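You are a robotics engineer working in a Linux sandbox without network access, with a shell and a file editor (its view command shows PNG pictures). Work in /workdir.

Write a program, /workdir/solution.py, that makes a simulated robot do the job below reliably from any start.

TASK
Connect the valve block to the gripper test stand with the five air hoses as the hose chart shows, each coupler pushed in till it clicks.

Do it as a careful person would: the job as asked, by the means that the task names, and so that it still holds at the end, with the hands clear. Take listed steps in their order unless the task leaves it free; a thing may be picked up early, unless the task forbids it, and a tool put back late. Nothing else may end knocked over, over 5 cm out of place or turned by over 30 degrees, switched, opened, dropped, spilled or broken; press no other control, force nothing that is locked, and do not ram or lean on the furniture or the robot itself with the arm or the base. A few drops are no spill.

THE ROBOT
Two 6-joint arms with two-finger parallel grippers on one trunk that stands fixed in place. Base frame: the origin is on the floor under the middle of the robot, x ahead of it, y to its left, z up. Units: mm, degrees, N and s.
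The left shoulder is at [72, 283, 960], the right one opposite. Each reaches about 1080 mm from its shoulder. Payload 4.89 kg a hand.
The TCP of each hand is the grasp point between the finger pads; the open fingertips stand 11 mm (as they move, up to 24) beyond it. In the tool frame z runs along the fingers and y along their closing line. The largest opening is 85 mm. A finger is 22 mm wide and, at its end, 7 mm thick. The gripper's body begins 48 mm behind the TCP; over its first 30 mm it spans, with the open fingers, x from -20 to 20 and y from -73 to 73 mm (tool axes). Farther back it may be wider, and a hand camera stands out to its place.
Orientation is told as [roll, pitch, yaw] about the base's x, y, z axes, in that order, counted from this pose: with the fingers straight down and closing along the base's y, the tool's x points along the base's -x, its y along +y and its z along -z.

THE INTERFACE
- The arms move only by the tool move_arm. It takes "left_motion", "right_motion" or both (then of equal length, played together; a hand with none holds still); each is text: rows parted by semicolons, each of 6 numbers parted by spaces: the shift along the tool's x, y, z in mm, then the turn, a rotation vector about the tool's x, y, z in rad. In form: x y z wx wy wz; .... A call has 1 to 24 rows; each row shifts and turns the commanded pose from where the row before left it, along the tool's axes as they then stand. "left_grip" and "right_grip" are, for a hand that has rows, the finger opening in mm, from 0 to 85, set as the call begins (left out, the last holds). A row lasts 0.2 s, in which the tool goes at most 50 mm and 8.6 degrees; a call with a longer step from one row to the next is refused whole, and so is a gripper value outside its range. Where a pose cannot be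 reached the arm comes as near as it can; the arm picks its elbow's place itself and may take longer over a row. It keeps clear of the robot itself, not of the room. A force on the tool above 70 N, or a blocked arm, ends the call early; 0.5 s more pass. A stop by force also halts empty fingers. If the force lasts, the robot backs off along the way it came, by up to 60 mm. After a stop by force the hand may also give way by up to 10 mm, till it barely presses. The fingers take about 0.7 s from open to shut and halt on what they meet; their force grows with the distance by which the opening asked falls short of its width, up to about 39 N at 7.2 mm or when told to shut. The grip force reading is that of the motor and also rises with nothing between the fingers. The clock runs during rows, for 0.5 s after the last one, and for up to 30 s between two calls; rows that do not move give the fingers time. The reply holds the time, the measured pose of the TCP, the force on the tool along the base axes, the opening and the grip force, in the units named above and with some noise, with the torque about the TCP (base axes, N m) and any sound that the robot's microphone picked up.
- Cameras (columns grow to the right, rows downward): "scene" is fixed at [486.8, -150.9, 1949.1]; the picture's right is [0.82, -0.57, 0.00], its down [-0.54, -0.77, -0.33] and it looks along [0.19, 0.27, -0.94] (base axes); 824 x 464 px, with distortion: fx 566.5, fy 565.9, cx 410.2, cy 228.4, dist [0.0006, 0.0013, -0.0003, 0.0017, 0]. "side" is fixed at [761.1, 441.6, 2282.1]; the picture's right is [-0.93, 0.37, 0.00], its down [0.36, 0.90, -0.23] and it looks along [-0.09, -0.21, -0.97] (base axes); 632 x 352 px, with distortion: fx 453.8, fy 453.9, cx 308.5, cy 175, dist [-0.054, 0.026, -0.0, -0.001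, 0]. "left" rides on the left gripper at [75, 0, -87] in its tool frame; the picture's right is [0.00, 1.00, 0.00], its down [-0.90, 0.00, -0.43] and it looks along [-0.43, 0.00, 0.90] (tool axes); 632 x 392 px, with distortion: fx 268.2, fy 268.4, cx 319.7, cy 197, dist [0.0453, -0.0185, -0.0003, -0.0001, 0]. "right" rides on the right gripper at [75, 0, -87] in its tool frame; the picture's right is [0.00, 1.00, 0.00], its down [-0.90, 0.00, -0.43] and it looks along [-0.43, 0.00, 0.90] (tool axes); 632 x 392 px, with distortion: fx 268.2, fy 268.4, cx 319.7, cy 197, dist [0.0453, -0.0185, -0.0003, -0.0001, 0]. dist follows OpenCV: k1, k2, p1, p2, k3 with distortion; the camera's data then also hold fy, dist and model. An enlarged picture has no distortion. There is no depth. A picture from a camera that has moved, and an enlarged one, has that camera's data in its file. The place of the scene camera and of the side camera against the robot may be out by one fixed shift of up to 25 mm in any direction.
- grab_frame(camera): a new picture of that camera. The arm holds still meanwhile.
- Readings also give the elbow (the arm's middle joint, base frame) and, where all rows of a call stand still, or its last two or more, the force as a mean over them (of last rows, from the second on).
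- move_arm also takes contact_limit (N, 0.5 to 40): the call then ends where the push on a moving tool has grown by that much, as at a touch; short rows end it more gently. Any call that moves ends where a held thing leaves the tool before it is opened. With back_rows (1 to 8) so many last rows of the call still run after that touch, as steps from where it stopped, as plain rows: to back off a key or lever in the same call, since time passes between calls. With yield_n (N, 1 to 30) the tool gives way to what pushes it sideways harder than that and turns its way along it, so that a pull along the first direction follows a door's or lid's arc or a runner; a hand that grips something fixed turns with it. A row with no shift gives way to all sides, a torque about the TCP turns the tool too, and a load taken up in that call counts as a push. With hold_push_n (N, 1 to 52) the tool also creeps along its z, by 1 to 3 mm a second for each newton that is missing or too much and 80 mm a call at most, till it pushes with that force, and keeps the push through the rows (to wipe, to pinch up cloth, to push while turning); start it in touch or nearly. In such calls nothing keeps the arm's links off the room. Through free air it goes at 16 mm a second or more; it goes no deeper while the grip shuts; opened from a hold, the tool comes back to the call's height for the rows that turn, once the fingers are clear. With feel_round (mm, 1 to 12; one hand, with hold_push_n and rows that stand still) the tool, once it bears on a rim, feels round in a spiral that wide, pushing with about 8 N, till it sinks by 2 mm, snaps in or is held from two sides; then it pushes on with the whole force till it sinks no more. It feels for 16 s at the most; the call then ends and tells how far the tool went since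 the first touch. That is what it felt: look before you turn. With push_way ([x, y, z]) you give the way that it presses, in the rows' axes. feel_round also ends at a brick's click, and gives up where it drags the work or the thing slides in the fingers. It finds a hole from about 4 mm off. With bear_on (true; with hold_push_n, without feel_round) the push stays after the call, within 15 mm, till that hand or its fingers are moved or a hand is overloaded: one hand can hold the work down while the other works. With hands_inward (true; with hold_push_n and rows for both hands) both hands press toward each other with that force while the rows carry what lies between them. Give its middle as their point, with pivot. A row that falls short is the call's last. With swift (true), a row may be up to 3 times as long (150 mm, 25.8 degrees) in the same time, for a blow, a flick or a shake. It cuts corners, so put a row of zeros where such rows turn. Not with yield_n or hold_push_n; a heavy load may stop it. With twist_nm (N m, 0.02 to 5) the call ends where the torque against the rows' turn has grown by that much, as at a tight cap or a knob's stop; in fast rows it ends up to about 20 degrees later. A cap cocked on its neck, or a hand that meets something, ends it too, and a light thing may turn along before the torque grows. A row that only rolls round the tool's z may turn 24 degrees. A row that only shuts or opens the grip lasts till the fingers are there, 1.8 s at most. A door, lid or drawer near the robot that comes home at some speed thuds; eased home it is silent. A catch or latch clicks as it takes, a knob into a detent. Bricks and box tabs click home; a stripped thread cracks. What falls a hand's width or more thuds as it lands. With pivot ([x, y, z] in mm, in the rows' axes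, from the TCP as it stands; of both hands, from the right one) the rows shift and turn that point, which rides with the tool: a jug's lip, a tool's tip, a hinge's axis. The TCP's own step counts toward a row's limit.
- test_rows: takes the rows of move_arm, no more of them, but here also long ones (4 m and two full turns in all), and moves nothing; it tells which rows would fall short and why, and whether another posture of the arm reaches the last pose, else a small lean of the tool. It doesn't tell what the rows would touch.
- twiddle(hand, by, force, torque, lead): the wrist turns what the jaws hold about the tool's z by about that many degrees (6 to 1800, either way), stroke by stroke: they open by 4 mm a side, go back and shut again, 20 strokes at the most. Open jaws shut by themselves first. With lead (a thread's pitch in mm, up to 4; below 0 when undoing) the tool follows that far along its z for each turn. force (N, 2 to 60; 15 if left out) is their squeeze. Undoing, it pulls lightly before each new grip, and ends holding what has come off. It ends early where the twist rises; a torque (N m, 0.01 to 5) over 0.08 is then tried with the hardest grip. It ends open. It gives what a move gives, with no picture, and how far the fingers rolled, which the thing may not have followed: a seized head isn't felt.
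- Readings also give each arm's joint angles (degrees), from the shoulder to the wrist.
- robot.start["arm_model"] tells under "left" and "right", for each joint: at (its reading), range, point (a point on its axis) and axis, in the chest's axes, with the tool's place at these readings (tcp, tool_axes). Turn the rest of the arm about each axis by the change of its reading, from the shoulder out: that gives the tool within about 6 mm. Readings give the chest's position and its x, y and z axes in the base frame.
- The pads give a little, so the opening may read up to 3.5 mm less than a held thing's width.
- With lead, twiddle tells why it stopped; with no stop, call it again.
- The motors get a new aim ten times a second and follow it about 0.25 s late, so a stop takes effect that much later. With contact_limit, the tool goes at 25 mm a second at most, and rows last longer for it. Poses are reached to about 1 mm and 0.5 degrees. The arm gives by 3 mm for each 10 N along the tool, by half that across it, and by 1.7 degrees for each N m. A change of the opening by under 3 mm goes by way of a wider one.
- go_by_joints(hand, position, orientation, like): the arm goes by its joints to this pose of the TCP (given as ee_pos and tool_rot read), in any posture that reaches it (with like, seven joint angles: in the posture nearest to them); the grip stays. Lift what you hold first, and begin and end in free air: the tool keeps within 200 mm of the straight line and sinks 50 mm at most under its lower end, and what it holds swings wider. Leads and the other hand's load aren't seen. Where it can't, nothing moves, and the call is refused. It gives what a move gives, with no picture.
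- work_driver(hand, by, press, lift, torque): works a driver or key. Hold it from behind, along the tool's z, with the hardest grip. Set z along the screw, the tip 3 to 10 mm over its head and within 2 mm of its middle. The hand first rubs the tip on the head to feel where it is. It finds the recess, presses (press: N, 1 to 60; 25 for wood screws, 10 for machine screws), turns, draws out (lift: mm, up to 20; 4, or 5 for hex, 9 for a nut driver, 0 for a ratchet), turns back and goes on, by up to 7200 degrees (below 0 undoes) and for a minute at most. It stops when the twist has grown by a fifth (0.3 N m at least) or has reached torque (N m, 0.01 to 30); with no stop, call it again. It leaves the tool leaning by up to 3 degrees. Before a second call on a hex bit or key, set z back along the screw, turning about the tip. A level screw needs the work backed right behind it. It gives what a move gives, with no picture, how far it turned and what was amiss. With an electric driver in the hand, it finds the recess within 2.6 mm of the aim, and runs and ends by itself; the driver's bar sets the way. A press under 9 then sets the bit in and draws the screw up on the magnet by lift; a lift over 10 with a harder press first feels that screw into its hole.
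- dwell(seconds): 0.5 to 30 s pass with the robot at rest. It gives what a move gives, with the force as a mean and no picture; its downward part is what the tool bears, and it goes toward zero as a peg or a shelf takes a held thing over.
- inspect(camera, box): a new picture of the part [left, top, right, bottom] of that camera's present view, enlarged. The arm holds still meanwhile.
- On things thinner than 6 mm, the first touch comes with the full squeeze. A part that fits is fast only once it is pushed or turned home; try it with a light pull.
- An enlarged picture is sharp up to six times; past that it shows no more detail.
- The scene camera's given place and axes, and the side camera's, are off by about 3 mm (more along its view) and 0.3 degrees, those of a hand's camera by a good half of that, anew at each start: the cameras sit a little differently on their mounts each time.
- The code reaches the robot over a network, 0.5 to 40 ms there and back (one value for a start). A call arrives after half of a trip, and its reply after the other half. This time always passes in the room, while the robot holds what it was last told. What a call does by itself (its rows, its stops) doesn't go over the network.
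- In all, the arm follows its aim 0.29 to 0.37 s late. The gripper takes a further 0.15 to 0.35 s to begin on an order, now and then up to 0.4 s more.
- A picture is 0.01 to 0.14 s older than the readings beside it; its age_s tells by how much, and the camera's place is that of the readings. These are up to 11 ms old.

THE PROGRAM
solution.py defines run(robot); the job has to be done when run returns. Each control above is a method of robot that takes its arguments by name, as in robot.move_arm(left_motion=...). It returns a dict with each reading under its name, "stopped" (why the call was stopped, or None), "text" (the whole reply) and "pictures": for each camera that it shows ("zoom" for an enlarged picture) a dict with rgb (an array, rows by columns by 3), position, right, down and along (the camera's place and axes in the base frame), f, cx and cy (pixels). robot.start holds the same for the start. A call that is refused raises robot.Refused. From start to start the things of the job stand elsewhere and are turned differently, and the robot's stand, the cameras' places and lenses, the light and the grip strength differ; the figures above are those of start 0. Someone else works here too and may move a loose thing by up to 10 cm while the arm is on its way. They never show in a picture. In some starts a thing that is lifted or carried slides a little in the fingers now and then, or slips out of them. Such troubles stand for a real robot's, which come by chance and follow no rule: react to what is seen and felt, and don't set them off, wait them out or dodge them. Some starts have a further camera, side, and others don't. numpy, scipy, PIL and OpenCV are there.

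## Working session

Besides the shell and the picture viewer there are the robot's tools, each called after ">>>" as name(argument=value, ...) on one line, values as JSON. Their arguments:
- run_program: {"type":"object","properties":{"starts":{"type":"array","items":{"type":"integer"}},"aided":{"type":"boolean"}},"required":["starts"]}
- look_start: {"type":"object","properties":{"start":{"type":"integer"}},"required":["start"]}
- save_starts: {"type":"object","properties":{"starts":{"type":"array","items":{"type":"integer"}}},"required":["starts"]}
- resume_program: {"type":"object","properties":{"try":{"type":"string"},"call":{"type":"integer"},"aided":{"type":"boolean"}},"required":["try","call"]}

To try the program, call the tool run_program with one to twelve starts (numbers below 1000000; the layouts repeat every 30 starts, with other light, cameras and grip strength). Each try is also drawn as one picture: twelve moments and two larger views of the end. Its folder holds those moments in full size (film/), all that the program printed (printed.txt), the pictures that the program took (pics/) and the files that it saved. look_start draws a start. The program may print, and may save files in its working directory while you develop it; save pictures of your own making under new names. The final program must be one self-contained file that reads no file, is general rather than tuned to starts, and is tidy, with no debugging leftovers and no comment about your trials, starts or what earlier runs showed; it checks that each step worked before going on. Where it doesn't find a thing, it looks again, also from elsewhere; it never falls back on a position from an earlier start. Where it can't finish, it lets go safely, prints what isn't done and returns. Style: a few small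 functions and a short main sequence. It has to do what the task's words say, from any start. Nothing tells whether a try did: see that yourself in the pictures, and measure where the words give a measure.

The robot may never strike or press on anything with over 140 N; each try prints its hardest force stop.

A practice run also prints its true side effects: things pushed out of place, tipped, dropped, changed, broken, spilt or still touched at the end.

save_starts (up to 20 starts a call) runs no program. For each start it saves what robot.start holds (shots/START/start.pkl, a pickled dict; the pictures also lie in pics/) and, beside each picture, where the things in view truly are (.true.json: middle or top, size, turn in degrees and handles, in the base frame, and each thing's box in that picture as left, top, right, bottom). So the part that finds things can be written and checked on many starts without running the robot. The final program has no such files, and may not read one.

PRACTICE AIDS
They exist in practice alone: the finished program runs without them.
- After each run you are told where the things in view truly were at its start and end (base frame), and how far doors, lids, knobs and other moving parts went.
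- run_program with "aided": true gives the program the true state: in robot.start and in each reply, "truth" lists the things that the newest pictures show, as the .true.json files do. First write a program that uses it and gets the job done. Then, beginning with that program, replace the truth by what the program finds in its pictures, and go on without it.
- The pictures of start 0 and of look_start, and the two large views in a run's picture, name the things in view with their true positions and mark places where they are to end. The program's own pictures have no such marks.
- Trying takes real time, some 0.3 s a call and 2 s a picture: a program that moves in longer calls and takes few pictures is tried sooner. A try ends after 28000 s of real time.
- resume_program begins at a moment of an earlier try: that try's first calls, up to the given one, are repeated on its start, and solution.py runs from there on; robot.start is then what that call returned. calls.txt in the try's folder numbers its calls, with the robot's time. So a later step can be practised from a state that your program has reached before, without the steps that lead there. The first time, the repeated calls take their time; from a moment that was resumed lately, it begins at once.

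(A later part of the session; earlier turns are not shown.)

```bash
cd /workdir; cat src/20_rig.py src/30_table.py src/35_chart.py
```

```text
# ---------------------------------------------------------------- the two blocks

MOUNT_PLAY = np.array([10.0, 10.0, 13.0, 0.8, 0.8, 0.8])


@dataclass
class Block:
    """A row of five ports: the middle one's place, and the heading into the ports."""
    middle: np.ndarray
    yaw: float

    @property
    def left(self):
        return heading(self.yaw + 90)

    def port(self, index):
        """Ports count from 0 at the left."""
        return self.middle + np.multiply.outer((2 - np.asarray(index)) * PORT_PITCH, self.left)

    def boxes(self):
        """The body, what is mounted on top of it, and its feet."""
        return [Box(self.middle, self.yaw, (0, -104, -PORT_HEIGHT), (78, 104, 34)),
                Box(self.middle, self.yaw, (6, -95, 34), (75, 95, 64)),
                Box(self.middle, self.yaw, (18, -130, -PORT_HEIGHT), (52, 130, 8 - PORT_HEIGHT))]


def fit_block(block, sightings):
    """The block whose ports best match sightings: (view, port index, pixel)."""
    def misses(q):
        trial = Block(q[:3], q[3])
        return np.concatenate([view.project(trial.port(i)) - pixel for view, i, pixel in sightings])

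    fit = optimize.least_squares(misses, [*block.middle, block.yaw], loss="soft_l1", f_scale=0.5)
    return Block(fit.x[:3], fit.x[3])


def fit_mount(blocks, sightings):
    """A hand camera's mounting error and the blocks, fitted together to each block's sightings."""
    def unpack(q):
        return q[:6], [Block(part[:3], part[3]) for part in q[6:].reshape(-1, 4)]

    def misses(q):
        error, trial = unpack(q)
        return np.concatenate([error / MOUNT_PLAY] + [view.remounted(error).project(block.port(i)) - pixel
                                                      for block, seen in zip(trial, sightings)
                                                      for view, i, pixel in seen])

    start = np.r_[np.zeros(6), np.ravel([[*block.middle, block.yaw] for block in blocks])]
    return unpack(optimize.least_squares(misses, start, loss="soft_l1", f_scale=0.5).x)


def find_rows(view, size):
    """Level rows of five evenly spaced brass spots of about that size in pixels."""
    brass = np.maximum(brassiness(view.rgb), 0) / np.median(view.rgb)
    blob = cv2.GaussianBlur(brass, (0, 0), size / 2) - cv2.GaussianBlur(brass, (0, 0), size)
    spots = peaks(blob, 2 * size - 1, 0.008)[:60, ::-1].astype(float)
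    rays = view.rays(spots)
    below = -rays[:, 2] > 0.1
    spots, level = spots[below], rays[below] / -rays[below, 2:]
    for a, b in itertools.permutations(level, 2):
        yaw, drop = bearing(a - b) - 90, 4 * PORT_PITCH / np.linalg.norm(a - b)
        if abs(yaw) < 25 and 80 < drop < 400:
            block = Block(view.position + drop * (a + b) / 2, yaw)
            gaps = np.linalg.norm(view.project(block.port(range(5)))[:, None] - spots, axis=2)
            if gaps.min(1).max() < size / 2:
                yield fit_block(block, [(view, i, spots[j]) for i, j in enumerate(gaps.argmin(1))])


def find_blocks(view):
    """The valve block and the stand: two rows of brass rings side by side, or None."""
    rows = [row for size in (6, 9, 13) for row in find_rows(view, size) if len(sight_rings(view, row)) > 3]
    pairs = [(a, b) for a, b in itertools.permutations(rows, 2)
             if abs(a.middle[2] - b.middle[2]) < 15 and 200 < a.middle[1] - b.middle[1] < 400]
    return min(pairs, key=lambda pair: abs(pair[0].middle[2] - pair[1].middle[2]), default=None)


def sight_rings(view, block, step=0.25, reach=8.0):
    """Sightings of the block's free ports, each found by matching a ring on the face."""
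    span = np.arange(-12, 12.01, step)
    ring = cv2.GaussianBlur((abs(np.hypot(*np.meshgrid(span, span)) - 5.9) < 2.8).astype(np.float32), (0, 0), 2)
    wide, sightings = np.arange(-12 - reach, 12.01 + reach, step), []
    for i in range(5):
        places = grid(block.port(i), UP, wide, block.left, wide)
        match = cv2.matchTemplate(brassiness(view.sample(places)), ring, cv2.TM_CCOEFF_NORMED)
        top = np.maximum(match - match.max() + 0.03, 0)
        up, left = np.array(ndimage.center_of_mass(top)) * step - reach
        place = block.port(i) + up * UP + left * block.left
        if match.max() > 0.6 and view.sees(grid(place, UP, span[::8], block.left, span[::8])).all():
            sightings.append((view, i, view.project(place)))
    return sightings


# ---------------------------------------------------------------- the table and what lies on it

LAMP_BOX, LAMP_HANDLE, WALL_GAP, HEADROOM = (200.0, 268.0), (60.0, 315.0), 90.0, 560.0
DISC = cv2.getStructuringElement(cv2.MORPH_ELLIPSE, (23, 23))


@dataclass
class Bench:
    """The table's height, the limits of its free top, and the fixed things round it."""
    height: float
    front: float
    back: float
    right: float
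    left: float
    boxes: list

    def margin(self, places):
        """How far places lie inside the limits."""
        x, y = places[..., 0], places[..., 1]
        return np.minimum(np.minimum(x - self.front, self.back - x), np.minimum(y - self.right, self.left - y))


def first_drop(profile, least=0.18):
    """The index at which a profile of log brightness first drops sharply, else its length."""
    drop = profile[:-8] - profile[8:]
    found = np.flatnonzero((drop > least) & (drop == ndimage.maximum_filter(drop, 7)))
    return found[0] + 4 if len(found) else len(profile)


def find_bench(view, valve, stand):
    """Follows the bright table top outward from the blocks, to its edges and to the lamp box."""
    foot = (valve.middle + stand.middle) / 2 - PORT_HEIGHT * UP
    places = grid(foot, -AHEAD, np.arange(450.0), LEFT, np.arange(-600.0, 601))
    plain = cv2.morphologyEx(view.sample(places)[..., 2], cv2.MORPH_CLOSE, np.ones((19, 19)))
    light = np.log(cv2.GaussianBlur(plain, (0, 0), 1.5) + 5)
    across = np.median(light[20:220], axis=0)
    left, right = first_drop(across[850:]) + 250, first_drop(across[350::-1]) + 250
    depth = first_drop(np.median(light[200:, 450:750], axis=1)) + 200
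    boxes = [Box(foot, 0, (-depth, -right - LAMP_BOX[0], 0), (150, -right, LAMP_BOX[1])),
             Box(foot, 0, (-depth, -right - LAMP_BOX[0], 0), (150, -right - LAMP_HANDLE[0], LAMP_HANDLE[1])),
             Box(foot, 0, (-1000, left + WALL_GAP, 0), (1000, 2000, 2000)),
             Box(foot, 0, (135, -2000, 0), (1000, 2000, 2000)),
             Box(foot, 0, (-70, -2000, HEADROOM), (1000, -115, 2000))]
    return Bench(foot[2], foot[0] - depth, foot[0] + 120, foot[1] - right, foot[1] + left, boxes)


def relative_shades(rgb, seen):
    """The colours as shares of those of the bare table round about; white where nothing is seen."""
    dimmest = cv2.GaussianBlur(rgb.min(2), (0, 0), 1) * seen
    bare = seen & (dimmest > 0.85 * cv2.morphologyEx(dimmest, cv2.MORPH_CLOSE, DISC))
    weight = bare.astype(np.float32)
    table = cv2.GaussianBlur(rgb * weight[..., None], (0, 0), 6) + 1e-4 * np.median(rgb[seen], axis=0)
    shades = rgb * (cv2.GaussianBlur(weight, (0, 0), 6) + 1e-4)[..., None] / table
    return np.where(seen[..., None], np.minimum(shades, 1.15), 1).astype(np.float32)


def name_colours(shades):
    """For each shade the index of the hose colour that it is most like."""
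    def tint(rgb):
        return rgb - rgb.mean(-1, keepdims=True)

    match = tint(shades) @ unit(tint(np.array(list(SHADES.values()))[:-1])).T
    return np.where(match.max(-1) > 0.02 + 0.11 * shades.mean(-1), match.argmax(-1), COLOURS.index("black"))


class Map:
    """What lies at a height over the table, between the corners low and high, from above at a pixel a mm."""

    def __init__(self, views, bench, low, high, height=AXIS_HEIGHT):
        self.origin = np.array([low[0], low[1], bench.height + height])
        self.places = grid(self.origin, AHEAD, np.arange(high[0] - low[0]), LEFT, np.arange(high[1] - low[1]))
        self.shades = np.ones(self.places.shape, np.float32)
        self.seen = np.zeros(self.places.shape[:2], bool)
        for view in views:
            seen = view.sees(self.places) & (bench.margin(self.places) > 6)
            if seen.any():
                fresh = seen & ~self.seen
                self.shades[fresh] = relative_shades(view.sample(self.places), seen)[fresh]
                self.seen |= seen
        smooth = cv2.GaussianBlur(self.shades, (0, 0), 0.7)
        names = name_colours(smooth)
        palest = np.where(names == COLOURS.index("black"), 0.72, 0.82)
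        cover = np.clip((palest - smooth.min(2)) / 0.25, 0, 1).astype(np.float32)
        self.layers = {colour: cover * (names == i) for i, colour in enumerate(COLOURS)}

    def at(self, image, places):
        """The image's values at a two-dimensional array of places."""
        index = (places - self.origin).astype(np.float32)
        return cv2.remap(image, index[..., 1], index[..., 0], cv2.INTER_LINEAR, borderMode=cv2.BORDER_REPLICATE)

    def patch(self, image, place, yaw, along, across):
        """The image round place, its rows running along the heading yaw."""
        return self.at(image, grid(place, heading(yaw), along, heading(yaw + 90), across))

    def fit_coupler(self, colour, place, yaws, reach, front=32):
        """The likeness, middle and heading of the coupler that, up to front, best matches within reach of place."""
        along, across = np.arange(-32.0 - reach, front + 1 + reach), np.arange(-11.0 - reach, 12 + reach)
        model, fits = coupler_picture(colour)[:33 + front], []
        for yaw in yaws:
            match = cv2.matchTemplate(self.patch(self.shades, place, yaw, along, across), model, cv2.TM_CCOEFF_NORMED)
            ahead, aside = np.array(np.unravel_index(match.argmax(), match.shape)) - reach
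            fits.append((match.max(), place + ahead * heading(yaw) + aside * heading(yaw + 90), yaw))
        return max(fits, key=lambda fit: fit[0])

    def couplers(self, colour):
        """Middle and heading of the couplers of a colour, the surest first."""
        bulk, fits = cv2.GaussianBlur(self.layers[colour], (0, 0), 4), []
        for row, column in peaks(bulk, 15, 0.55)[:8]:
            _, place, yaw = self.fit_coupler(colour, self.places[row, column], range(-180, 180, 10), 9)
            fits.append(self.fit_coupler(colour, place, yaw + np.arange(-8, 9), 2))
        found, solid = [], self.layers[colour] * (1 - self.shades.min(2))
        for likeness, place, yaw in sorted(fits, key=lambda fit: -fit[0]):
            body = self.patch(solid, place, yaw, np.arange(-9.0, 10), np.arange(-4.0, 5))
            if likeness > 0.6 and body.mean() > 0.45 and all(np.linalg.norm(place - p) > 12 for p, _ in found):
                found.append((place, wrap(yaw)))
        return found

    def fit_hose(self, colour, place, yaw, reach=10):
        """How well a straight piece of hose fits near place, and its middle and heading."""
        fits, dark = [], self.layers[colour] * (1 - self.shades.min(2))
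        for turn in range(-24, 25, 3):
            strip = self.patch(dark, place, yaw + turn, np.arange(-14.0, 15), np.arange(-reach - 1.0, reach + 2))
            profile = np.convolve(strip.mean(0), np.ones(3) / 3, "valid")
            fits.append((profile.max(), place + (profile.argmax() - reach) * heading(yaw + turn + 90), yaw + turn))
        return max(fits, key=lambda fit: fit[0])

    def finger_room(self, colour, place, yaw, on_hose):
        """How far to both sides of a hose or a coupler's middle at place nothing else lies; zero if it is crossed."""
        along, across = np.mgrid[-20:23, -30:31]
        layers = {name: self.patch(layer, place, yaw, along[:, 0], across[0]) for name, layer in self.layers.items()}
        others = sum(layer * ((name != colour) | (np.abs(across) > 11)) for name, layer in layers.items()) > 0.7
        if not on_hose and others[(np.abs(along) < 10) & (np.abs(across) < 5)].sum() > 12:
            return 0.0
        own_shape = np.abs(across) <= (3 if on_hose else np.where(np.abs(along) <= COLLAR_FRONT + 2, 8, 6))
        gaps = (np.abs(across) + 1.5 * np.maximum(np.abs(along) - PAD_HALF - 3, 0))[others & ~own_shape]
        return np.sort(gaps)[7] if len(gaps) > 7 else 30.0

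    def room(self, ignored=None):
        """For each pixel the distance to the nearest thing, but for those of an ignored colour."""
        things = sum(layer for colour, layer in self.layers.items() if colour != ignored) > 0.7
        things = cv2.morphologyEx(things.astype(np.uint8), cv2.MORPH_OPEN, np.ones((2, 2)))
        return ndimage.distance_transform_edt(self.seen & (things == 0)).astype(np.float32)

    def trace(self, colour, place, yaw, step=5.0):
        """Places along the hose that leaves place at the heading yaw, as far as it can be followed."""
        layer, points, lost = cv2.GaussianBlur(self.layers[colour], (0, 0), 1.2), [place], 0
        turns = np.arange(-30.0, 31, 3)
        while lost < 6 and len(points) * step < HOSE_LENGTH:
            rays = points[-1] + np.multiply.outer(np.arange(2.0, 16, 2), heading(yaw + turns))
            support = self.at(layer, rays).mean(0) - 1e-3 * np.abs(turns)
            lost = lost + 1 if support.max() < 0.1 else 0
            yaw += 0 if lost else turns[support.argmax()]
            points.append(points[-1] + step * heading(yaw))
        return np.array(points[:len(points) - lost])


def coupler_picture(colour):
    """How a coupler looks from above, its pin toward the last row."""
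    picture = np.ones((65, 23, 3), np.float32)
    along, across = np.mgrid[-32:33, -11:12]
    for first, last, half, shade in [(-32, RELIEF_END, HOSE_RADIUS, SHADES[colour]), (RELIEF_END, 0, 3.5, 0.2),
                                     (0, PIN_TIP - 1, 2.5, 0.55), (0, COLLAR_FRONT, 5, (0.7, 0.6, 0.38)),
                                     (-BODY_HALF, BODY_HALF, 6.5, SHADES[colour])]:
        picture[(along >= first) & (along <= last) & (np.abs(across) <= half)] = shade
    return cv2.GaussianBlur(picture, (0, 0), 1.2)


# ---------------------------------------------------------------- reading the chart and the labels

CHART_BEHIND, CHART_LEAN = 105.0, 17.0


def glyphs(ink):
    """The lettering in a picture of ink, cut out and brought to a standard size and contrast."""
    marks = ink > 0.5 * np.percentile(ink, 98)
    left, top, width, height = cv2.boundingRect(marks.astype(np.uint8))
    small = cv2.resize(ink[top:top + height + 1, left:left + width + 1], (48, 16), interpolation=cv2.INTER_AREA)
    small = cv2.GaussianBlur(small, (0, 0), 0.8)
    return unit((small - small.mean()).ravel() + 1e-6)


def lettered(text):
    page = Image.new("L", (320, 100))
    ImageDraw.Draw(page).text((10, 10), text, 255, ImageFont.load_default(64), stroke_width=2)
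    return glyphs(np.asarray(page, np.float32))


def likeness_to(texts, patch):
    """How much the lettering in a patch of picture is like each of the texts."""
    grey = cv2.GaussianBlur(patch.mean(2), (0, 0), 0.8)
    return np.array([lettered(text) for text in texts]) @ glyphs(np.abs(grey - np.median(grey[[0, -1]])))


def best_order(likeness):
    """For each of five signs the index of the text that it bears, each text used once."""
    signs, texts = optimize.linear_sum_assignment(likeness, maximize=True)
    log('   signs', texts, '\n', np.array2string(np.asarray(likeness), precision=2))  #DBG
    if np.asarray(likeness)[signs, texts].mean() < 0.4:
        raise Trouble("the lettering cannot be read")
    return texts


def read_labels(views, block, texts):
    """For each port the index of the text above it."""
    rows, half = [], min(19.5, 9.0 * len(texts[0]))
    for port in block.port(range(5)):
        places = grid(port, UP, np.arange(32.0, 13.5, -0.3), block.left, np.arange(half, -half, -0.3))
        best = sorted(views, key=lambda view: -view.sees(places).mean())[:2]
        rows.append(np.mean([likeness_to(texts, view.sample(places)) for view in best], axis=0))
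    return best_order(rows)


def chart_plane(blocks):
    """Places a mm apart on a plane that leans back behind the blocks as a chart on an easel does."""
    foot = (blocks[VALVE].middle + blocks[STAND].middle) / 2 + CHART_BEHIND * AHEAD
    return grid(foot, frame(pitch=-CHART_LEAN)[:, 2], np.arange(330.0, 20, -1), LEFT, np.arange(300.0, -300, -1))


def find_bars(view, places):
    """Left, top, width and height of the chart's five colour bars in places, from the top down."""
    rgb = view.sample(places)
    paper = cv2.morphologyEx(rgb.min(2), cv2.MORPH_CLOSE, np.ones((27, 3)))
    ink = cv2.morphologyEx(np.uint8((rgb.min(2) < 0.7 * paper) & view.sees(places)), cv2.MORPH_CLOSE, np.ones((1, 7)))
    stats = cv2.connectedComponentsWithStats(ink, connectivity=4)[2][1:]
    bars = [(left, top, width, height) for left, top, width, height, area in stats
            if 100 < width < 200 and 10 < height < 26 and area > 0.6 * width * height]
    for bar in bars:
        stack = [other for other in bars if abs(other[0] - bar[0]) < 12 and abs(other[2] - bar[2]) < 20]
        if len(stack) == 5:
            return sorted(stack, key=lambda other: other[1])
    raise Trouble("the hose chart was not found")


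def read_chart(view, places):
    """For each hose colour the index of its valve's number and of its word on the stand."""
    numbers, words, shades = [], [], []
    for left, top, width, height in find_bars(view, places):
        middle, half = places[top + height // 2, left + width // 2], width / 2
        up, rows = unit(places[0, 0] - places[1, 0]), np.arange(12.5, -12.6, -0.3)
        number, word = (grid(middle, up, rows, -LEFT, np.arange(first, last, 0.3))
                        for first, last in ((-half - 50, -half - 8), (half + 6, half + 68)))
        if not (view.sees(number).all() and view.sees(word).all()):
            raise Trouble("the hose chart is partly hidden")
        numbers.append(likeness_to(LABELS[VALVE], view.sample(number)))
        words.append(likeness_to(LABELS[STAND], view.sample(word)))
        bar = view.sample(places[top + 4:top + height - 4, left + 8:left + 28])
        shades.append(np.median(bar, axis=(0, 1)) / np.percentile(view.sample(number), 70, axis=(0, 1)))
    colours = [COLOURS[i] for i in name_colours(np.array(shades))]
    if len(set(colours)) < 5:
        raise Trouble("the chart's colours cannot be told apart")
    return dict(zip(colours, zip(best_order(numbers), best_order(words))))
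```

```bash
cd /workdir; cat dev/log.py; cat dev/sm.py; python3 dev/sm.py 020; cat dev/all_sim.sh; ls runs | tail -15; ls runs/020_start80
```

```text
# ---- development logging (not part of the final program)
import pickle, os
np.set_printoptions(precision=1, suppress=True, linewidth=200)
LOG = open('log.txt', 'a')
def log(*a):
    print(*a, file=LOG, flush=True)
class Spy:
    def __init__(s, robot): s.r, s.start, s.Refused, s.n, s.k, s.last = robot, robot.start, robot.Refused, 0, 0, robot.start
    def __getattr__(s, name):
        def call(**kw):
            r = getattr(s.r, name)(**kw); s.k += 1
            if 'left_ee_pos' in r: s.last = r
            if 'truth' in r: s.truth = r['truth']
            if name in ('grab_frame', 'inspect'):
                s.n += 1; p = list(r['pictures'].values())[0]; side = kw['camera']
                d = {k: v for k, v in p.items() if k != 'rgb'}
                d.update(side=side, ee=s.last[side + '_ee_pos'], rot=s.last[side + '_tool_rot'], width=s.last[side + '_gripper_width'], truth=r.get('truth'), box=kw.get('box'),
                         png=cv2.imencode('.png', p['rgb'][..., ::-1])[1].tobytes())
                pickle.dump(d, open(f'p{s.n:03d}.pk', 'wb')); log(f'  [{s.k}] picture {s.n} {side} {kw.get("box")}')
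            elif name == 'move_arm':
                side = 'left' if 'left_motion' in kw else 'right'
                extra = [l[:110] for l in r['text'].split('\n') if not l.startswith(('left_', 'right_', 'chest', 't:', 'left joints', 'right joints'))]
                log(f'  [{s.k}] t={r["t"]:.0f} {side[0]} rows={kw[side + "_motion"].count(";") + 1}', {k: v for k, v in kw.items() if 'motion' not in k} or '', r[side + '_ee_pos'], r[side + '_tool_rot'],
                    'f', r.get(side + '_mean force', r[side + '_ft_force']), 'w', r[side + '_gripper_width'], r[side + '_gripper_force'], *extra)
            return r
        return call
# short summary of runs: sm.py 017
import sys,glob,re
for d in sorted(glob.glob(f'runs/{sys.argv[1]}_start*'),key=lambda d:int(d.split('start')[1])):
    L=open(d+'/log.txt').read().split('\n')
    moves=[l for l in L if l.startswith('MOVE')]
    last=[None]
    def kind(l):
        c,b=re.search(r"'(\w+)', (\d)",l).groups(); c='K' if c=='black' else c[0].upper(); pre=' '+c if c!=last[0] else ''; last[0]=c
        return pre+b+('P' if 'to None' in l else 'r' if 'raised 3' in l else 's' if 'behind 2.0' in l else 'h')+"'"*(') right' in l)+'*'*('crowding' in l)
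    seq=''
    for l in L:
        if l.startswith('MOVE'): seq+=kind(l)
        elif l.startswith('TROUBLE'): seq+='!'
        elif l.startswith('IDLE'): seq+='_'
        elif l.startswith('   clings'): seq+='c'
        elif l.startswith('   felt'): seq+='f'
        elif l.startswith('   pushed on'): seq+='o'
        elif 'left the tool' in l: seq+='(slip)'
        elif 'heard' in l and 'pop' in l.partition('heard')[2]: seq+='(pop)'
        elif 'heard' in l and 'thud' in l.partition('heard')[2]: seq+='(thud)'
    import collections; tr=dict(collections.Counter(l[8:] for l in L if l.startswith('TROUBLE')))
    seated=[float(re.search(r'\) (-?[\d.]+)',l).group(1)) for l in L if l.startswith('   seated')]
    print(d[5:],seq,'|',tr,'| seated',len(seated),min(seated,default=0),open(d+'/printed.txt').read()[-300:].strip().replace('All five hoses are connected as the chart shows.','OK'))
020_start68  | {} | seated 0 0 the right hand did not arrive.  Not plugged in: black at the test stand, black at the valve block, blue at the test stand, blue at the valve block, green at the test stand, green at the valve block, red at the test stand, red at the valve block, yellow at the test stand, yellow at the valve block.
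020_start69  B1s0s K0P B1r(slip)! K1P R0P1Po B1r!1h' Y0s1h'1P0Po B0P1P G1s0P1P | {'it slipped out of the fingers': 1, 'the fingers met something': 1} | seated 10 0.75 OK
020_start70  B0s K0P1P R0P1P Y0s B1r Y1P0P B1P0P G1h1s0P1P | {} | seated 10 0.69 OK
020_start74  R1s B1s K1h0P1r1s'!1r' R1h' K1s R0r! | {'it does not lie as expected': 1, 'the fingers met something': 1} | seated 0 0 Stopped, as the right hand did not arrive.  Not plugged in: black at the test stand, blue at the test stand, blue at the valve block, green at the test stand, green at the valve block, red at the test stand, red at the valve block, yellow at the test stand, yellow at the valve block.
020_start75  K0P1P Y0h'0s1s0P1P R0r1r(slip)!0P1Po B0s1P0P G1s0P1Po | {'it slipped out of the fingers': 1} | seated 10 0.76 OK
020_start76  R1s B0s K1r0P1P R0P1P B0P1P Y0h0s1h1Pf0P G1s0P1P | {} | seated 10 0.78 OK
020_start80  B1s K0P1r!1h1P B0s0s R0P1P B0r1P0Po!0Po! Y0s B0s! Y1s B0s0h0Po!0h0Po!0r0P Y1P'0P G1h1h1s0P1P | {'the fingers met something': 1, 'the coupler did not get into its port': 4, 'it does not lie as expected': 1} | seated 10 0.77 OK
020_start82  B1s'!1r'!1h K1r(slip)!0P1r(slip)!1P R0P1P B1h' | {'the fingers met something': 1, 'it slipped out of the fingers': 3} | seated 0 0 Stopped, as the right hand did not arrive.  Not plugged in: blue at the test stand, blue at the valve block, green at the test stand, green at the valve block, yellow at the test stand, yellow at the valve block.
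020_start85  B0s1s K0P1P R0P1Po B1P0P Y0h0s1s1P0P G1s0P1Po | {} | seated 10 0.79 OK
020_start86  R1s K0h1r B0s K0r0P1P | {} | seated 0 0 Stopped, as the right hand did not arrive.  Not plugged in: blue at the test stand, blue at the valve block, green at the test stand, green at the valve block, red at the test stand, red at the valve block, yellow at the test stand, yellow at the valve block.
020_start89  K1r!1h0P1r1P R0s B1s0P1s1Po R0P1P Y0s1P0Po G1s0P1P | {'it does not lie as expected': 1} | seated 10 0.78 OK
020_start90  B0s1s' | {} | seated 0 0 the right hand did not arrive.  Not plugged in: black at the test stand, black at the valve block, blue at the test stand, blue at the valve block, green at the test stand, green at the valve block, red at the test stand, red at the valve block, yellow at the test stand, yellow at the valve block.
cd /workdir; (python dev/t_sim.py $(seq 0 2 29) > /tmp/a.txt 2>&1 & python dev/t_sim.py $(seq 1 2 29) > /tmp/b.txt 2>&1; wait); sort -n /tmp/a.txt /tmp/b.txt | cut -c1-330
019_start55
019_start57
019_start60
020_start68
020_start69
020_start70
020_start74
020_start75
020_start76
020_start80
020_start82
020_start85
020_start86
020_start89
020_start90
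calls.txt
film
film.png
log.txt
p001.pk
p002.pk
p003.pk
p004.pk
p005.pk
p006.pk
p007.pk
p008.pk
p009.pk
p010.pk
p011.pk
p012.pk
p013.pk
p014.pk
p015.pk
p016.pk
p017.pk
p018.pk
p019.pk
p020.pk
p021.pk
p022.pk
p023.pk
p024.pk
p025.pk
p026.pk
p027.pk
p028.pk
p029.pk
p030.pk
p031.pk
p032.pk
p033.pk
p034.pk
p035.pk
p036.pk
p037.pk
p038.pk
p039.pk
p040.pk
p041.pk
p042.pk
p043.pk
p044.pk
p045.pk
p046.pk
p047.pk
p048.pk
p049.pk
p050.pk
p051.pk
p052.pk
p053.pk
p054.pk
p055.pk
p056.pk
p057.pk
p058.pk
p059.pk
p060.pk
p061.pk
p062.pk
p063.pk
p064.pk
p065.pk
p066.pk
p067.pk
p068.pk
p069.pk
p070.pk
p071.pk
p072.pk
p073.pk
p074.pk
p075.pk
p076.pk
p077.pk
p078.pk
p079.pk
p080.pk
p081.pk
p082.pk
p083.pk
p084.pk
p085.pk
p086.pk
p087.pk
p088.pk
p089.pk
p090.pk
p091.pk
p092.pk
p093.pk
p094.pk
p095.pk
p096.pk
p097.pk
p098.pk
p099.pk
p100.pk
p101.pk
p102.pk
p103.pk
p104.pk
p105.pk
p106.pk
p107.pk
p108.pk
p109.pk
p110.pk
p111.pk
p112.pk
p113.pk
p114.pk
p115.pk
p116.pk
p117.pk
p118.pk
p119.pk
p120.pk
p121.pk
p122.pk
p123.pk
p124.pk
p125.pk
pics
printed.txt
solution.py
```

```bash
cd /workdir; grep -v "^  \[" runs/020_start80/log.txt | grep -v "^ *\[\|signs" | cut -c1-220 | sed -n 1,200p
```

```text
SETUP [Block(middle=array([845.1, 210.4, 909.4]), yaw=np.float64(-0.15678245974562208)), Block(middle=array([844.9, -59.6, 909.6]), yaw=np.float64(-0.15489387581785932))] [-1.2  0.2  0.9  0.3 -0.1  0.1] [-0.2 -0.1 -0.   
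ENDS red0:790,259,-1 red1:787,190,3 yellow0:720,-196,12 yellow1:735,-264,14 green0:790,406,33 green1:826,346,30 blue0:769,-12,-9 blue1:758,-83,-9 black0:704,218,15 black1:724,147,16
MOVE 0 ('blue', 1) left [756.  -82.5 865.5] -9 behind 2.0 0 0 0 raised 0 to (array([658.4, -77.4, 865.5]), -38, 64.0) black red blue yellow green 
   closer [757.  -82.  865.5] -9 was [756.  -82.5 865.5] -9 room 13.0 was 13.0 gap 5.9
   down [-0.2 -0.   0.6  0.2 -0.   0. ]
ENDS red0:790,259,-1 red1:787,191,3 yellow0:720,-194,13 yellow1:735,-265,13 green0:789,407,34 green1:825,346,29 blue0:763,-11,-19 blue1:661,-80,-36 black0:704,219,15 black1:723,147,16
MOVE 1 ('black', 0) left [701.9 218.6 865.5] 15 behind 2.0 6 0 0 raised 0 to None black red blue yellow green 
   closer [701.9 219.  865.5] 15 was [701.9 218.6 865.5] 15 room 13.0 was 13.0 gap 40.6
   down [ 0.4 -0.6  0.6 -0.4  0.   0. ]
   before [-3.5 -0.6  0.1]
   pushed [ 9.5 -0.5  0. ] {'snap'}
ENDS red0:792,261,0 red1:787,190,3 yellow0:720,-195,13 yellow1:735,-264,14 green0:790,406,33 green1:825,346,29 blue0:763,-11,-19 blue1:661,-80,-36 black1:776,136,30
MOVE 2 ('black', 1) left [774.1 135.  865.5] 30 behind 2.0 0 0 0 raised 3.8 to (array([733.4,  57.6, 865.5]), -36, 64.0) black red blue yellow green 
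   closer [775.2 135.7 865.5] 30 was [774.1 135.  865.5] 30 room 11.0 was 11.0 gap 4.6
   down [-0.3 -0.6  8.7 -0.   0.4 -0.2]
TROUBLE the fingers met something
ENDS red0:791,261,0 red1:787,190,2 yellow0:720,-195,14 yellow1:735,-264,14 green0:790,406,33 green1:826,347,30 blue0:763,-11,-19 blue1:661,-80,-36 black1:790,132,25
MOVE 3 ('black', 1) left [753.5 115.4 865.5] 25 behind 40.0 0 0 0 raised 0 to (array([711.3, 100. , 865.5]), 23, 8) black red blue yellow green 
   closer [753.5 115.4 865.5] 25 was [753.5 115.4 865.5] 25 room 24.0 was 16.5 gap 36.3
   down [ 0.2 -0.3  1.   0.1 -0.3  0.1]
ENDS red0:791,261,0 red1:787,191,4 yellow0:720,-194,13 yellow1:735,-264,14 green0:789,406,33 green1:826,346,29 blue0:763,-11,-19 blue1:660,-80,-36 black1:779,98,7
MOVE 4 ('black', 1) left [777.   98.  865.5] 7 behind 2.0 6 0 0 raised 0 to None black red blue yellow green 
   closer [784.   99.9 865.5] 8 was [777.   98.  865.5] 7 room 13.0 was 13.0 gap 13.9
   down [ 0.3  0.   0.7 -0.   0.  -0.2]
   before [-4.1 -0.4 -0.3]
   pushed [ 9.6 -0.6 -0.5] {'snap'}
ENDS red0:792,261,0 red1:787,191,4 yellow0:720,-194,13 yellow1:735,-264,15 green0:790,406,33 green1:825,346,31 blue0:763,-11,-19 blue1:661,-80,-36
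MOVE 5 ('blue', 0) left [761.  -10.3 865.5] -19 behind 2.0 0 0 0 raised 0 to (array([615.4, 114.5, 865.5]), 103, 64.0) red blue yellow green 
   closer [762.1 -10.  865.5] -19 was [761.  -10.3 865.5] -19 room 13.0 was 13.0 gap 31.8
   down [ 0.1 -0.4  0.8  0.4 -0.1  0.5]
ENDS red0:792,261,0 red1:787,191,4 yellow0:720,-195,11 yellow1:735,-264,14 green0:790,406,33 green1:826,347,30 blue0:669,111,81 blue1:664,-84,-22
MOVE 6 ('blue', 0) left [668.8 109.4 865.5] 81 behind 2.0 0 0 0 raised 0 to (array([615.5, 114.5, 865.5]), 104, 64.0) red blue yellow green 
   closer [669.5 109.4 865.5] 80 was [668.8 109.4 865.5] 81 room 1.0 was 2.0 gap 79.3
   down [ 0.6 -0.5  0.7 -0.1 -0.2  0.1]
ENDS red0:791,260,-1 red1:787,190,3 yellow0:720,-195,14 yellow1:735,-264,13 green0:789,406,33 green1:826,346,29 blue0:664,113,85 blue1:665,-85,-20
MOVE 7 ('red', 0) left [789.  260.5 865.5] -1 behind 2.0 6 0 0 raised 0 to None red blue yellow green 
   closer [790.  263.4 865.5] 1 was [789.  260.5 865.5] -1 room 13.0 was 13.0 gap 21.3
   down [-0.3  1.   0.5  0.1  0.1  0. ]
   before [-3.5  0.3  0.5]
   pushed [ 9.9 -0.8  0.1] {'snap'}
ENDS red1:787,190,2 yellow0:720,-194,13 yellow1:735,-264,13 green0:790,406,32 green1:825,346,30 blue0:664,113,84 blue1:664,-85,-20
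MOVE 8 ('red', 1) left [785.  190.3 865.5] 2 behind 2.0 6 0 0 raised 0 to None red blue yellow green 
   closer [785.  192.2 865.5] 3 was [785.  190.3 865.5] 2 room 13.0 was 13.0 gap 15.6
   down [ 0.5  1.   0.6  0.  -0.2  0.1]
   before [-3.8 -0.1  0.2]
   pushed [ 9.9 -0.6 -0.1] {'snap'}
ENDS yellow0:720,-194,13 yellow1:735,-264,15 green0:784,402,49 green1:827,346,50 blue0:670,109,81 blue1:665,-85,-20
MOVE 9 ('blue', 0) left [669.7 107.4 865.5] 81 behind 2.0 0 0 0 raised 3.8 to (array([763.8, 174.8, 865.5]), 52, 64.0) blue yellow green 
   closer [669.3 107.6 865.5] 84 was [669.7 107.4 865.5] 81 room 14.0 was 12.0 gap 80.5
   down [ 0.8 -1.7 -3.3 -0.3 -0.2 -0.1]
   raised [-0.3  0.4 -0.  -0.3 -0.2 -0.1]
ENDS yellow0:720,-194,13 yellow1:735,-265,13 green0:784,402,49 green1:826,345,50 blue0:763,176,67 blue1:680,-105,-48
MOVE 10 ('blue', 1) left [ 678.6 -103.1  865.5] -48 behind 2.0 6 0 0 raised 0 to None blue yellow green 
   closer [ 679.9 -102.4  865.5] -47 was [ 678.6 -103.1  865.5] -48 room 13.0 was 13.0 gap 73.0
   down [0.6 0.5 0.8 0.1 0.2 0.1]
   before [-4.4 -0.  -0.5]
   pushed [10.4 -0.7 -1. ] {'snap'}
ENDS yellow0:720,-194,13 yellow1:735,-265,13 green0:784,402,49 green1:826,345,50 blue0:763,175,67
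MOVE 11 ('blue', 0) left [762.2 173.5 865.5] 67 behind 2.0 6 0 0 raised 0 to None blue yellow green 
   closer [762.4 173.7 865.5] 64 was [762.2 173.5 865.5] 67 room 13.0 was 13.0 gap 7.1
   down [ 0.1 -0.8  0.9  0.1  0.1 -0.3]
   before [-4.7  0.   0.1]
   pushed [ 6.8 -0.6  2.1] set()
   pushed on [ 8.  -0.8  1.9] set()
TROUBLE the coupler did not get into its port
ENDS yellow0:720,-194,13 yellow1:735,-264,13 green0:783,400,49 green1:826,345,51 blue0:798,192,64
MOVE 12 ('blue', 0) left [797.2 190.6 865.5] 64 behind 2.0 14 -5 0 raised 0 to None blue yellow green 
   closer [797.1 193.2 865.5] 57 was [797.2 190.6 865.5] 64 room 13.0 was 13.0 gap 6.6
   down [ 1.9 -0.4  0.6  0.2  0.5 -0.5]
   before [-3.6 -0.6  0. ]
   pushed [ 9.5 -0.7  3.8] set()
   pushed on [ 9.5 -0.7  3.7] set()
TROUBLE the coupler did not get into its port
ENDS yellow0:720,-194,13 yellow1:735,-264,14 green0:784,400,50 green1:826,345,51 blue0:800,193,66
MOVE 13 ('yellow', 0) left [ 717.8 -194.9  865.5] 13 behind 2.0 20 0 0 raised 0 to (array([689. , -50.3, 865.5]), 61, 64.0) blue yellow green 
   closer [ 720.8 -195.5  865.5] 13 was [ 717.8 -194.9  865.5] 13 room 13.0 was 13.0 gap 18.1
   down [-1.4 -1.1  0.7 -0.4  0.3  0. ]
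ENDS yellow0:690,-50,58 yellow1:739,-266,-2 green0:783,402,51 green1:826,345,51 blue0:801,193,65
MOVE 14 ('blue', 0) left [799.7 190.9 865.5] 65 behind 2.0 14 -9 0 raised 0 to (array([763.7, 174.9, 865.5]), 50, 64.0) blue yellow green 
   closer [799.6 193.8 865.5] 56 was [799.7 190.9 865.5] 65 room -17.0 was 13.0 gap 10.5
TROUBLE it does not lie as expected
ENDS yellow0:689,-50,57 yellow1:738,-266,-2 green0:783,402,50 green1:827,345,51 blue0:801,193,64
MOVE 15 ('yellow', 1) left [ 736.  -265.5  865.5] -2 behind 2.0 30 0 0 raised 0 to (array([ 763. , -123.2,  865.5]), -13, 64.0) blue yellow green 
   closer [ 740.  -266.5  865.5] -1 was [ 736.  -265.5  865.5] -2 room 13.0 was 13.0 gap 3.5
   down [ 0.6  0.1  0.4 -0.1 -0.1  0. ]
ENDS yellow0:690,-48,34 yellow1:762,-120,16 green0:783,402,51 green1:826,345,50 blue0:801,192,65
MOVE 16 ('blue', 0) left [799.8 190.6 865.5] 65 behind 2.0 14 -9 0 raised 0 to (array([629.4, 159.5, 865.5]), 73, 64.0) blue yellow green 
   closer [799.2 193.4 865.5] 57 was [799.8 190.6 865.5] 65 room 13.0 was 13.0 gap 10.5
   down [-0.6 -0.5  0.1  0.2 -0.   0.1]
ENDS yellow0:690,-47,34 yellow1:762,-120,15 green0:784,401,50 green1:827,346,51 blue0:681,190,161
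MOVE 17 ('blue', 0) left [718.3 176.4 865.5] 151 behind 40.0 0 0 -180 raised 0 to (array([605.5, 135.4, 865.5]), 111, 50) blue yellow green 
   closer [716.8 173.8 865.5] 151 was [718.3 176.4 865.5] 151 room 13.0 was 9.5 gap 77.3
   down [ 0.   0.7  0.8  0.1 -0.  -0.2]
ENDS yellow0:690,-48,34 yellow1:763,-120,16 green0:784,402,51 green1:827,346,51 blue0:577,171,87
MOVE 18 ('blue', 0) left [576.9 169.3 865.5] 87 behind 2.0 6 0 0 raised 0 to None blue yellow green 
   closer [576.8 169.4 865.5] 87 was [576.9 169.3 865.5] 87 room 13.0 was 13.0 gap 139.8
   down [ 0.1  0.   0.7 -0.4  0.   0.1]
   before [-3.8  0.2 -0.1]
   pushed [ 6.7 -0.5  2.1] set()
   pushed on [ 8.7 -0.3  1.2] set()
TROUBLE the coupler did not get into its port
ENDS yellow0:690,-47,35 yellow1:762,-120,16 green0:783,401,50 green1:827,346,51 blue0:575,167,85
MOVE 19 ('blue', 0) left [572.  127.5 865.5] 94 behind 40.0 0 0 -180 raised 0 to (array([537. ,  66.8, 865.5]), 69, 8) blue yellow green 
   closer [572.  127.5 865.5] 91 was [572.  127.5 865.5] 94 room 16.0 was 16.0 gap 152.9
   down [ 0.1  0.3  0.9 -0.2  0.4  0.4]
ENDS yellow0:690,-48,34 yellow1:762,-120,16 green0:783,402,50 green1:827,346,52 blue0:512,112,121
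MOVE 20 ('blue', 0) left [513.4 110.3 865.5] 121 behind 2.0 6 0 0 raised 0 to None blue yellow green 
   closer [513.  110.8 865.5] 123 was [513.4 110.3 865.5] 121 room 13.0 was 13.0 gap 54.3
   down [ 0.9  0.9  0.5 -0.1  0.   0.1]
   before [-4.  -0.  -0.2]
   pushed [ 7.6 -0.6  1.3] set()
   pushed on [10.  -0.6  0.8] set()
TROUBLE the coupler did not get into its port
ENDS yellow0:691,-47,34 yellow1:762,-120,16 green0:783,402,51 green1:827,346,51 blue0:513,108,125
MOVE 21 ('blue', 0) left [513.7 106.8 865.5] 125 behind 2.0 0 0 0 raised 3.8 to (array([629.4, 159.5, 865.5]), 73, 64.0) blue yellow green 
   closer [514.4 106.3 865.5] 125 was [513.7 106.8 865.5] 125 room 28.0 was 28.0 gap 52.8
   down [ 1.   0.1 -3.3 -0.1 -0.   0. ]
   raised [-0.1  0.3 -0.  -0.1 -0.   0. ]
ENDS yellow0:691,-47,34 yellow1:763,-120,16 green0:784,401,50 green1:827,346,51 blue0:622,166,47
MOVE 22 ('blue', 0) left [620.3 164.7 865.5] 47 behind 2.0 6 0 0 raised 0 to None blue yellow green 
   closer [620.5 165.  865.5] 47 was [620.3 164.7 865.5] 47 room 13.0 was 13.0 gap 140.5
   down [-0.2 -1.2  0.7 -0.3 -0.1  0.1]
   before [-4.5  0.2 -0.3]
   pushed [10.3 -0.5 -0.4] {'snap'}
ENDS yellow0:690,-47,34 yellow1:762,-120,16 green0:783,402,50 green1:826,345,52
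MOVE 23 ('yellow', 1) right [ 760.1 -120.2  865.5] 16 behind 2.0 6 0 0 raised 0 to None yellow green 
   closer [ 762.1 -120.7  865.5] 16 was [ 760.1 -120.2  865.5] 16 room 13.0 was 13.0 gap 32.1
   down [-1.2  0.4  0.8  0.1 -0.1  0.1]
   before [-4.  -0.1  0.2]
   pushed [11.3 -0.5 -0.4] {'snap'}
ENDS yellow0:704,-21,35 green0:783,402,51 green1:827,346,51
MOVE 24 ('yellow', 0) left [702.5 -22.4 865.5] 35 behind 2.0 6 0 0 raised 0 to None yellow green 
   closer [704.8 -21.6 865.5] 35 was [702.5 -22.4 865.5] 35 room 13.0 was 13.0 gap 66.9
   down [-0.6 -0.1  0.5 -0.1  0.  -0.1]
   before [-3.8 -0.4 -0.5]
   pushed [11.7 -0.7 -0.2] {'snap'}
ENDS green0:783,402,50 green1:826,345,51
MOVE 25 ('green', 1) left [668.5 206.8 865.5] -38 behind 230.0 0 0 0 raised 0 to (array([538.3, 316.1, 865.5]), 2, 8) green 
   closer [669.1 207.6 865.5] -38 was [668.5 206.8 865.5] -38 room 16.0 was 16.0 gap 93.2
   down [1.8 0.4 0.9 0.  0.1 0.1]
ENDS green0:681,389,19 green1:744,235,-4
MOVE 26 ('green', 1) left [674.2 238.4 865.5] 3 behind 70.0 0 0 0 raised 0 to (array([529.2, 238.4, 865.5]), -1, 8) green 
   closer [674.2 238.4 865.5] 0 was [674.2 238.4 865.5] 3 room 16.0 was 16.0 gap 97.0
   down [-1.1 -0.4  0.9  0.1 -0.2 -0.1]
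ENDS green0:678,387,16 green1:608,227,-10
MOVE 27 ('green', 1) left [605.8 227.6 865.5] -10 behind 2.0 0 0 0 raised 0 to (array([645.1, -31.6, 865.5]), -94, 64.0) green 
   closer [605.9 229.  865.5] -8 was [605.8 227.6 865.5] -10 room 13.0 was 13.0 gap 112.5
   down [ 0.  -0.6  0.8  0.1 -0.1  0. ]
ENDS green0:680,382,63 green1:645,-34,-91
MOVE 28 ('green', 0) left [679.6 380.7 865.5] 63 behind 2.0 6 0 0 raised 0 to None green 
   closer [679.6 381.2 865.5] 62 was [679.6 380.7 865.5] 63 room 13.0 was 13.0 gap 43.2
   down [ 0.3  0.2  0.5 -0.1  0.1 -0.1]
   before [-3.7 -0.6  0.3]
   pushed [10.6 -0.6  0. ] {'snap'}
ENDS green1:646,-32,-67
MOVE 29 ('green', 1) left [645.2 -29.8 865.5] -67 behind 2.0 6 0 0 raised 0 to None green 
   closer [646.4 -29.9 865.5] -67 was [645.2 -29.8 865.5] -67 room 13.0 was 13.0 gap 105.4
   down [ 0.4  1.5  0.4  0.3  0.  -0.2]
   before [-4.5  0.1  0. ]
   pushed [ 9.9 -0.4  0.3] {'snap'}
   seated ('red', 0) 0.92 [0. 0. 0.] -3
   seated ('yellow', 0) 0.87 [0. 0. 0.] -3
   seated ('green', 0) 0.77 [0. 0. 0.] -3
   seated ('black', 0) 0.92 [-1.  1.  0.] -3
   seated ('blue', 0) 0.86 [0. 0. 0.] -3
   seated ('yellow', 1) 0.87 [ 1. -0.  0.] -6
   seated ('green', 1) 0.91 [ 1. -0.  0.] -6
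   seated ('black', 1) 0.83 [0. 0. 0.] -6
   seated ('blue', 1) 0.92 [ 1. -1.  0.] -6
   seated ('red', 1) 0.86 [ 1. -0.  0.] -6
DONE 10
```

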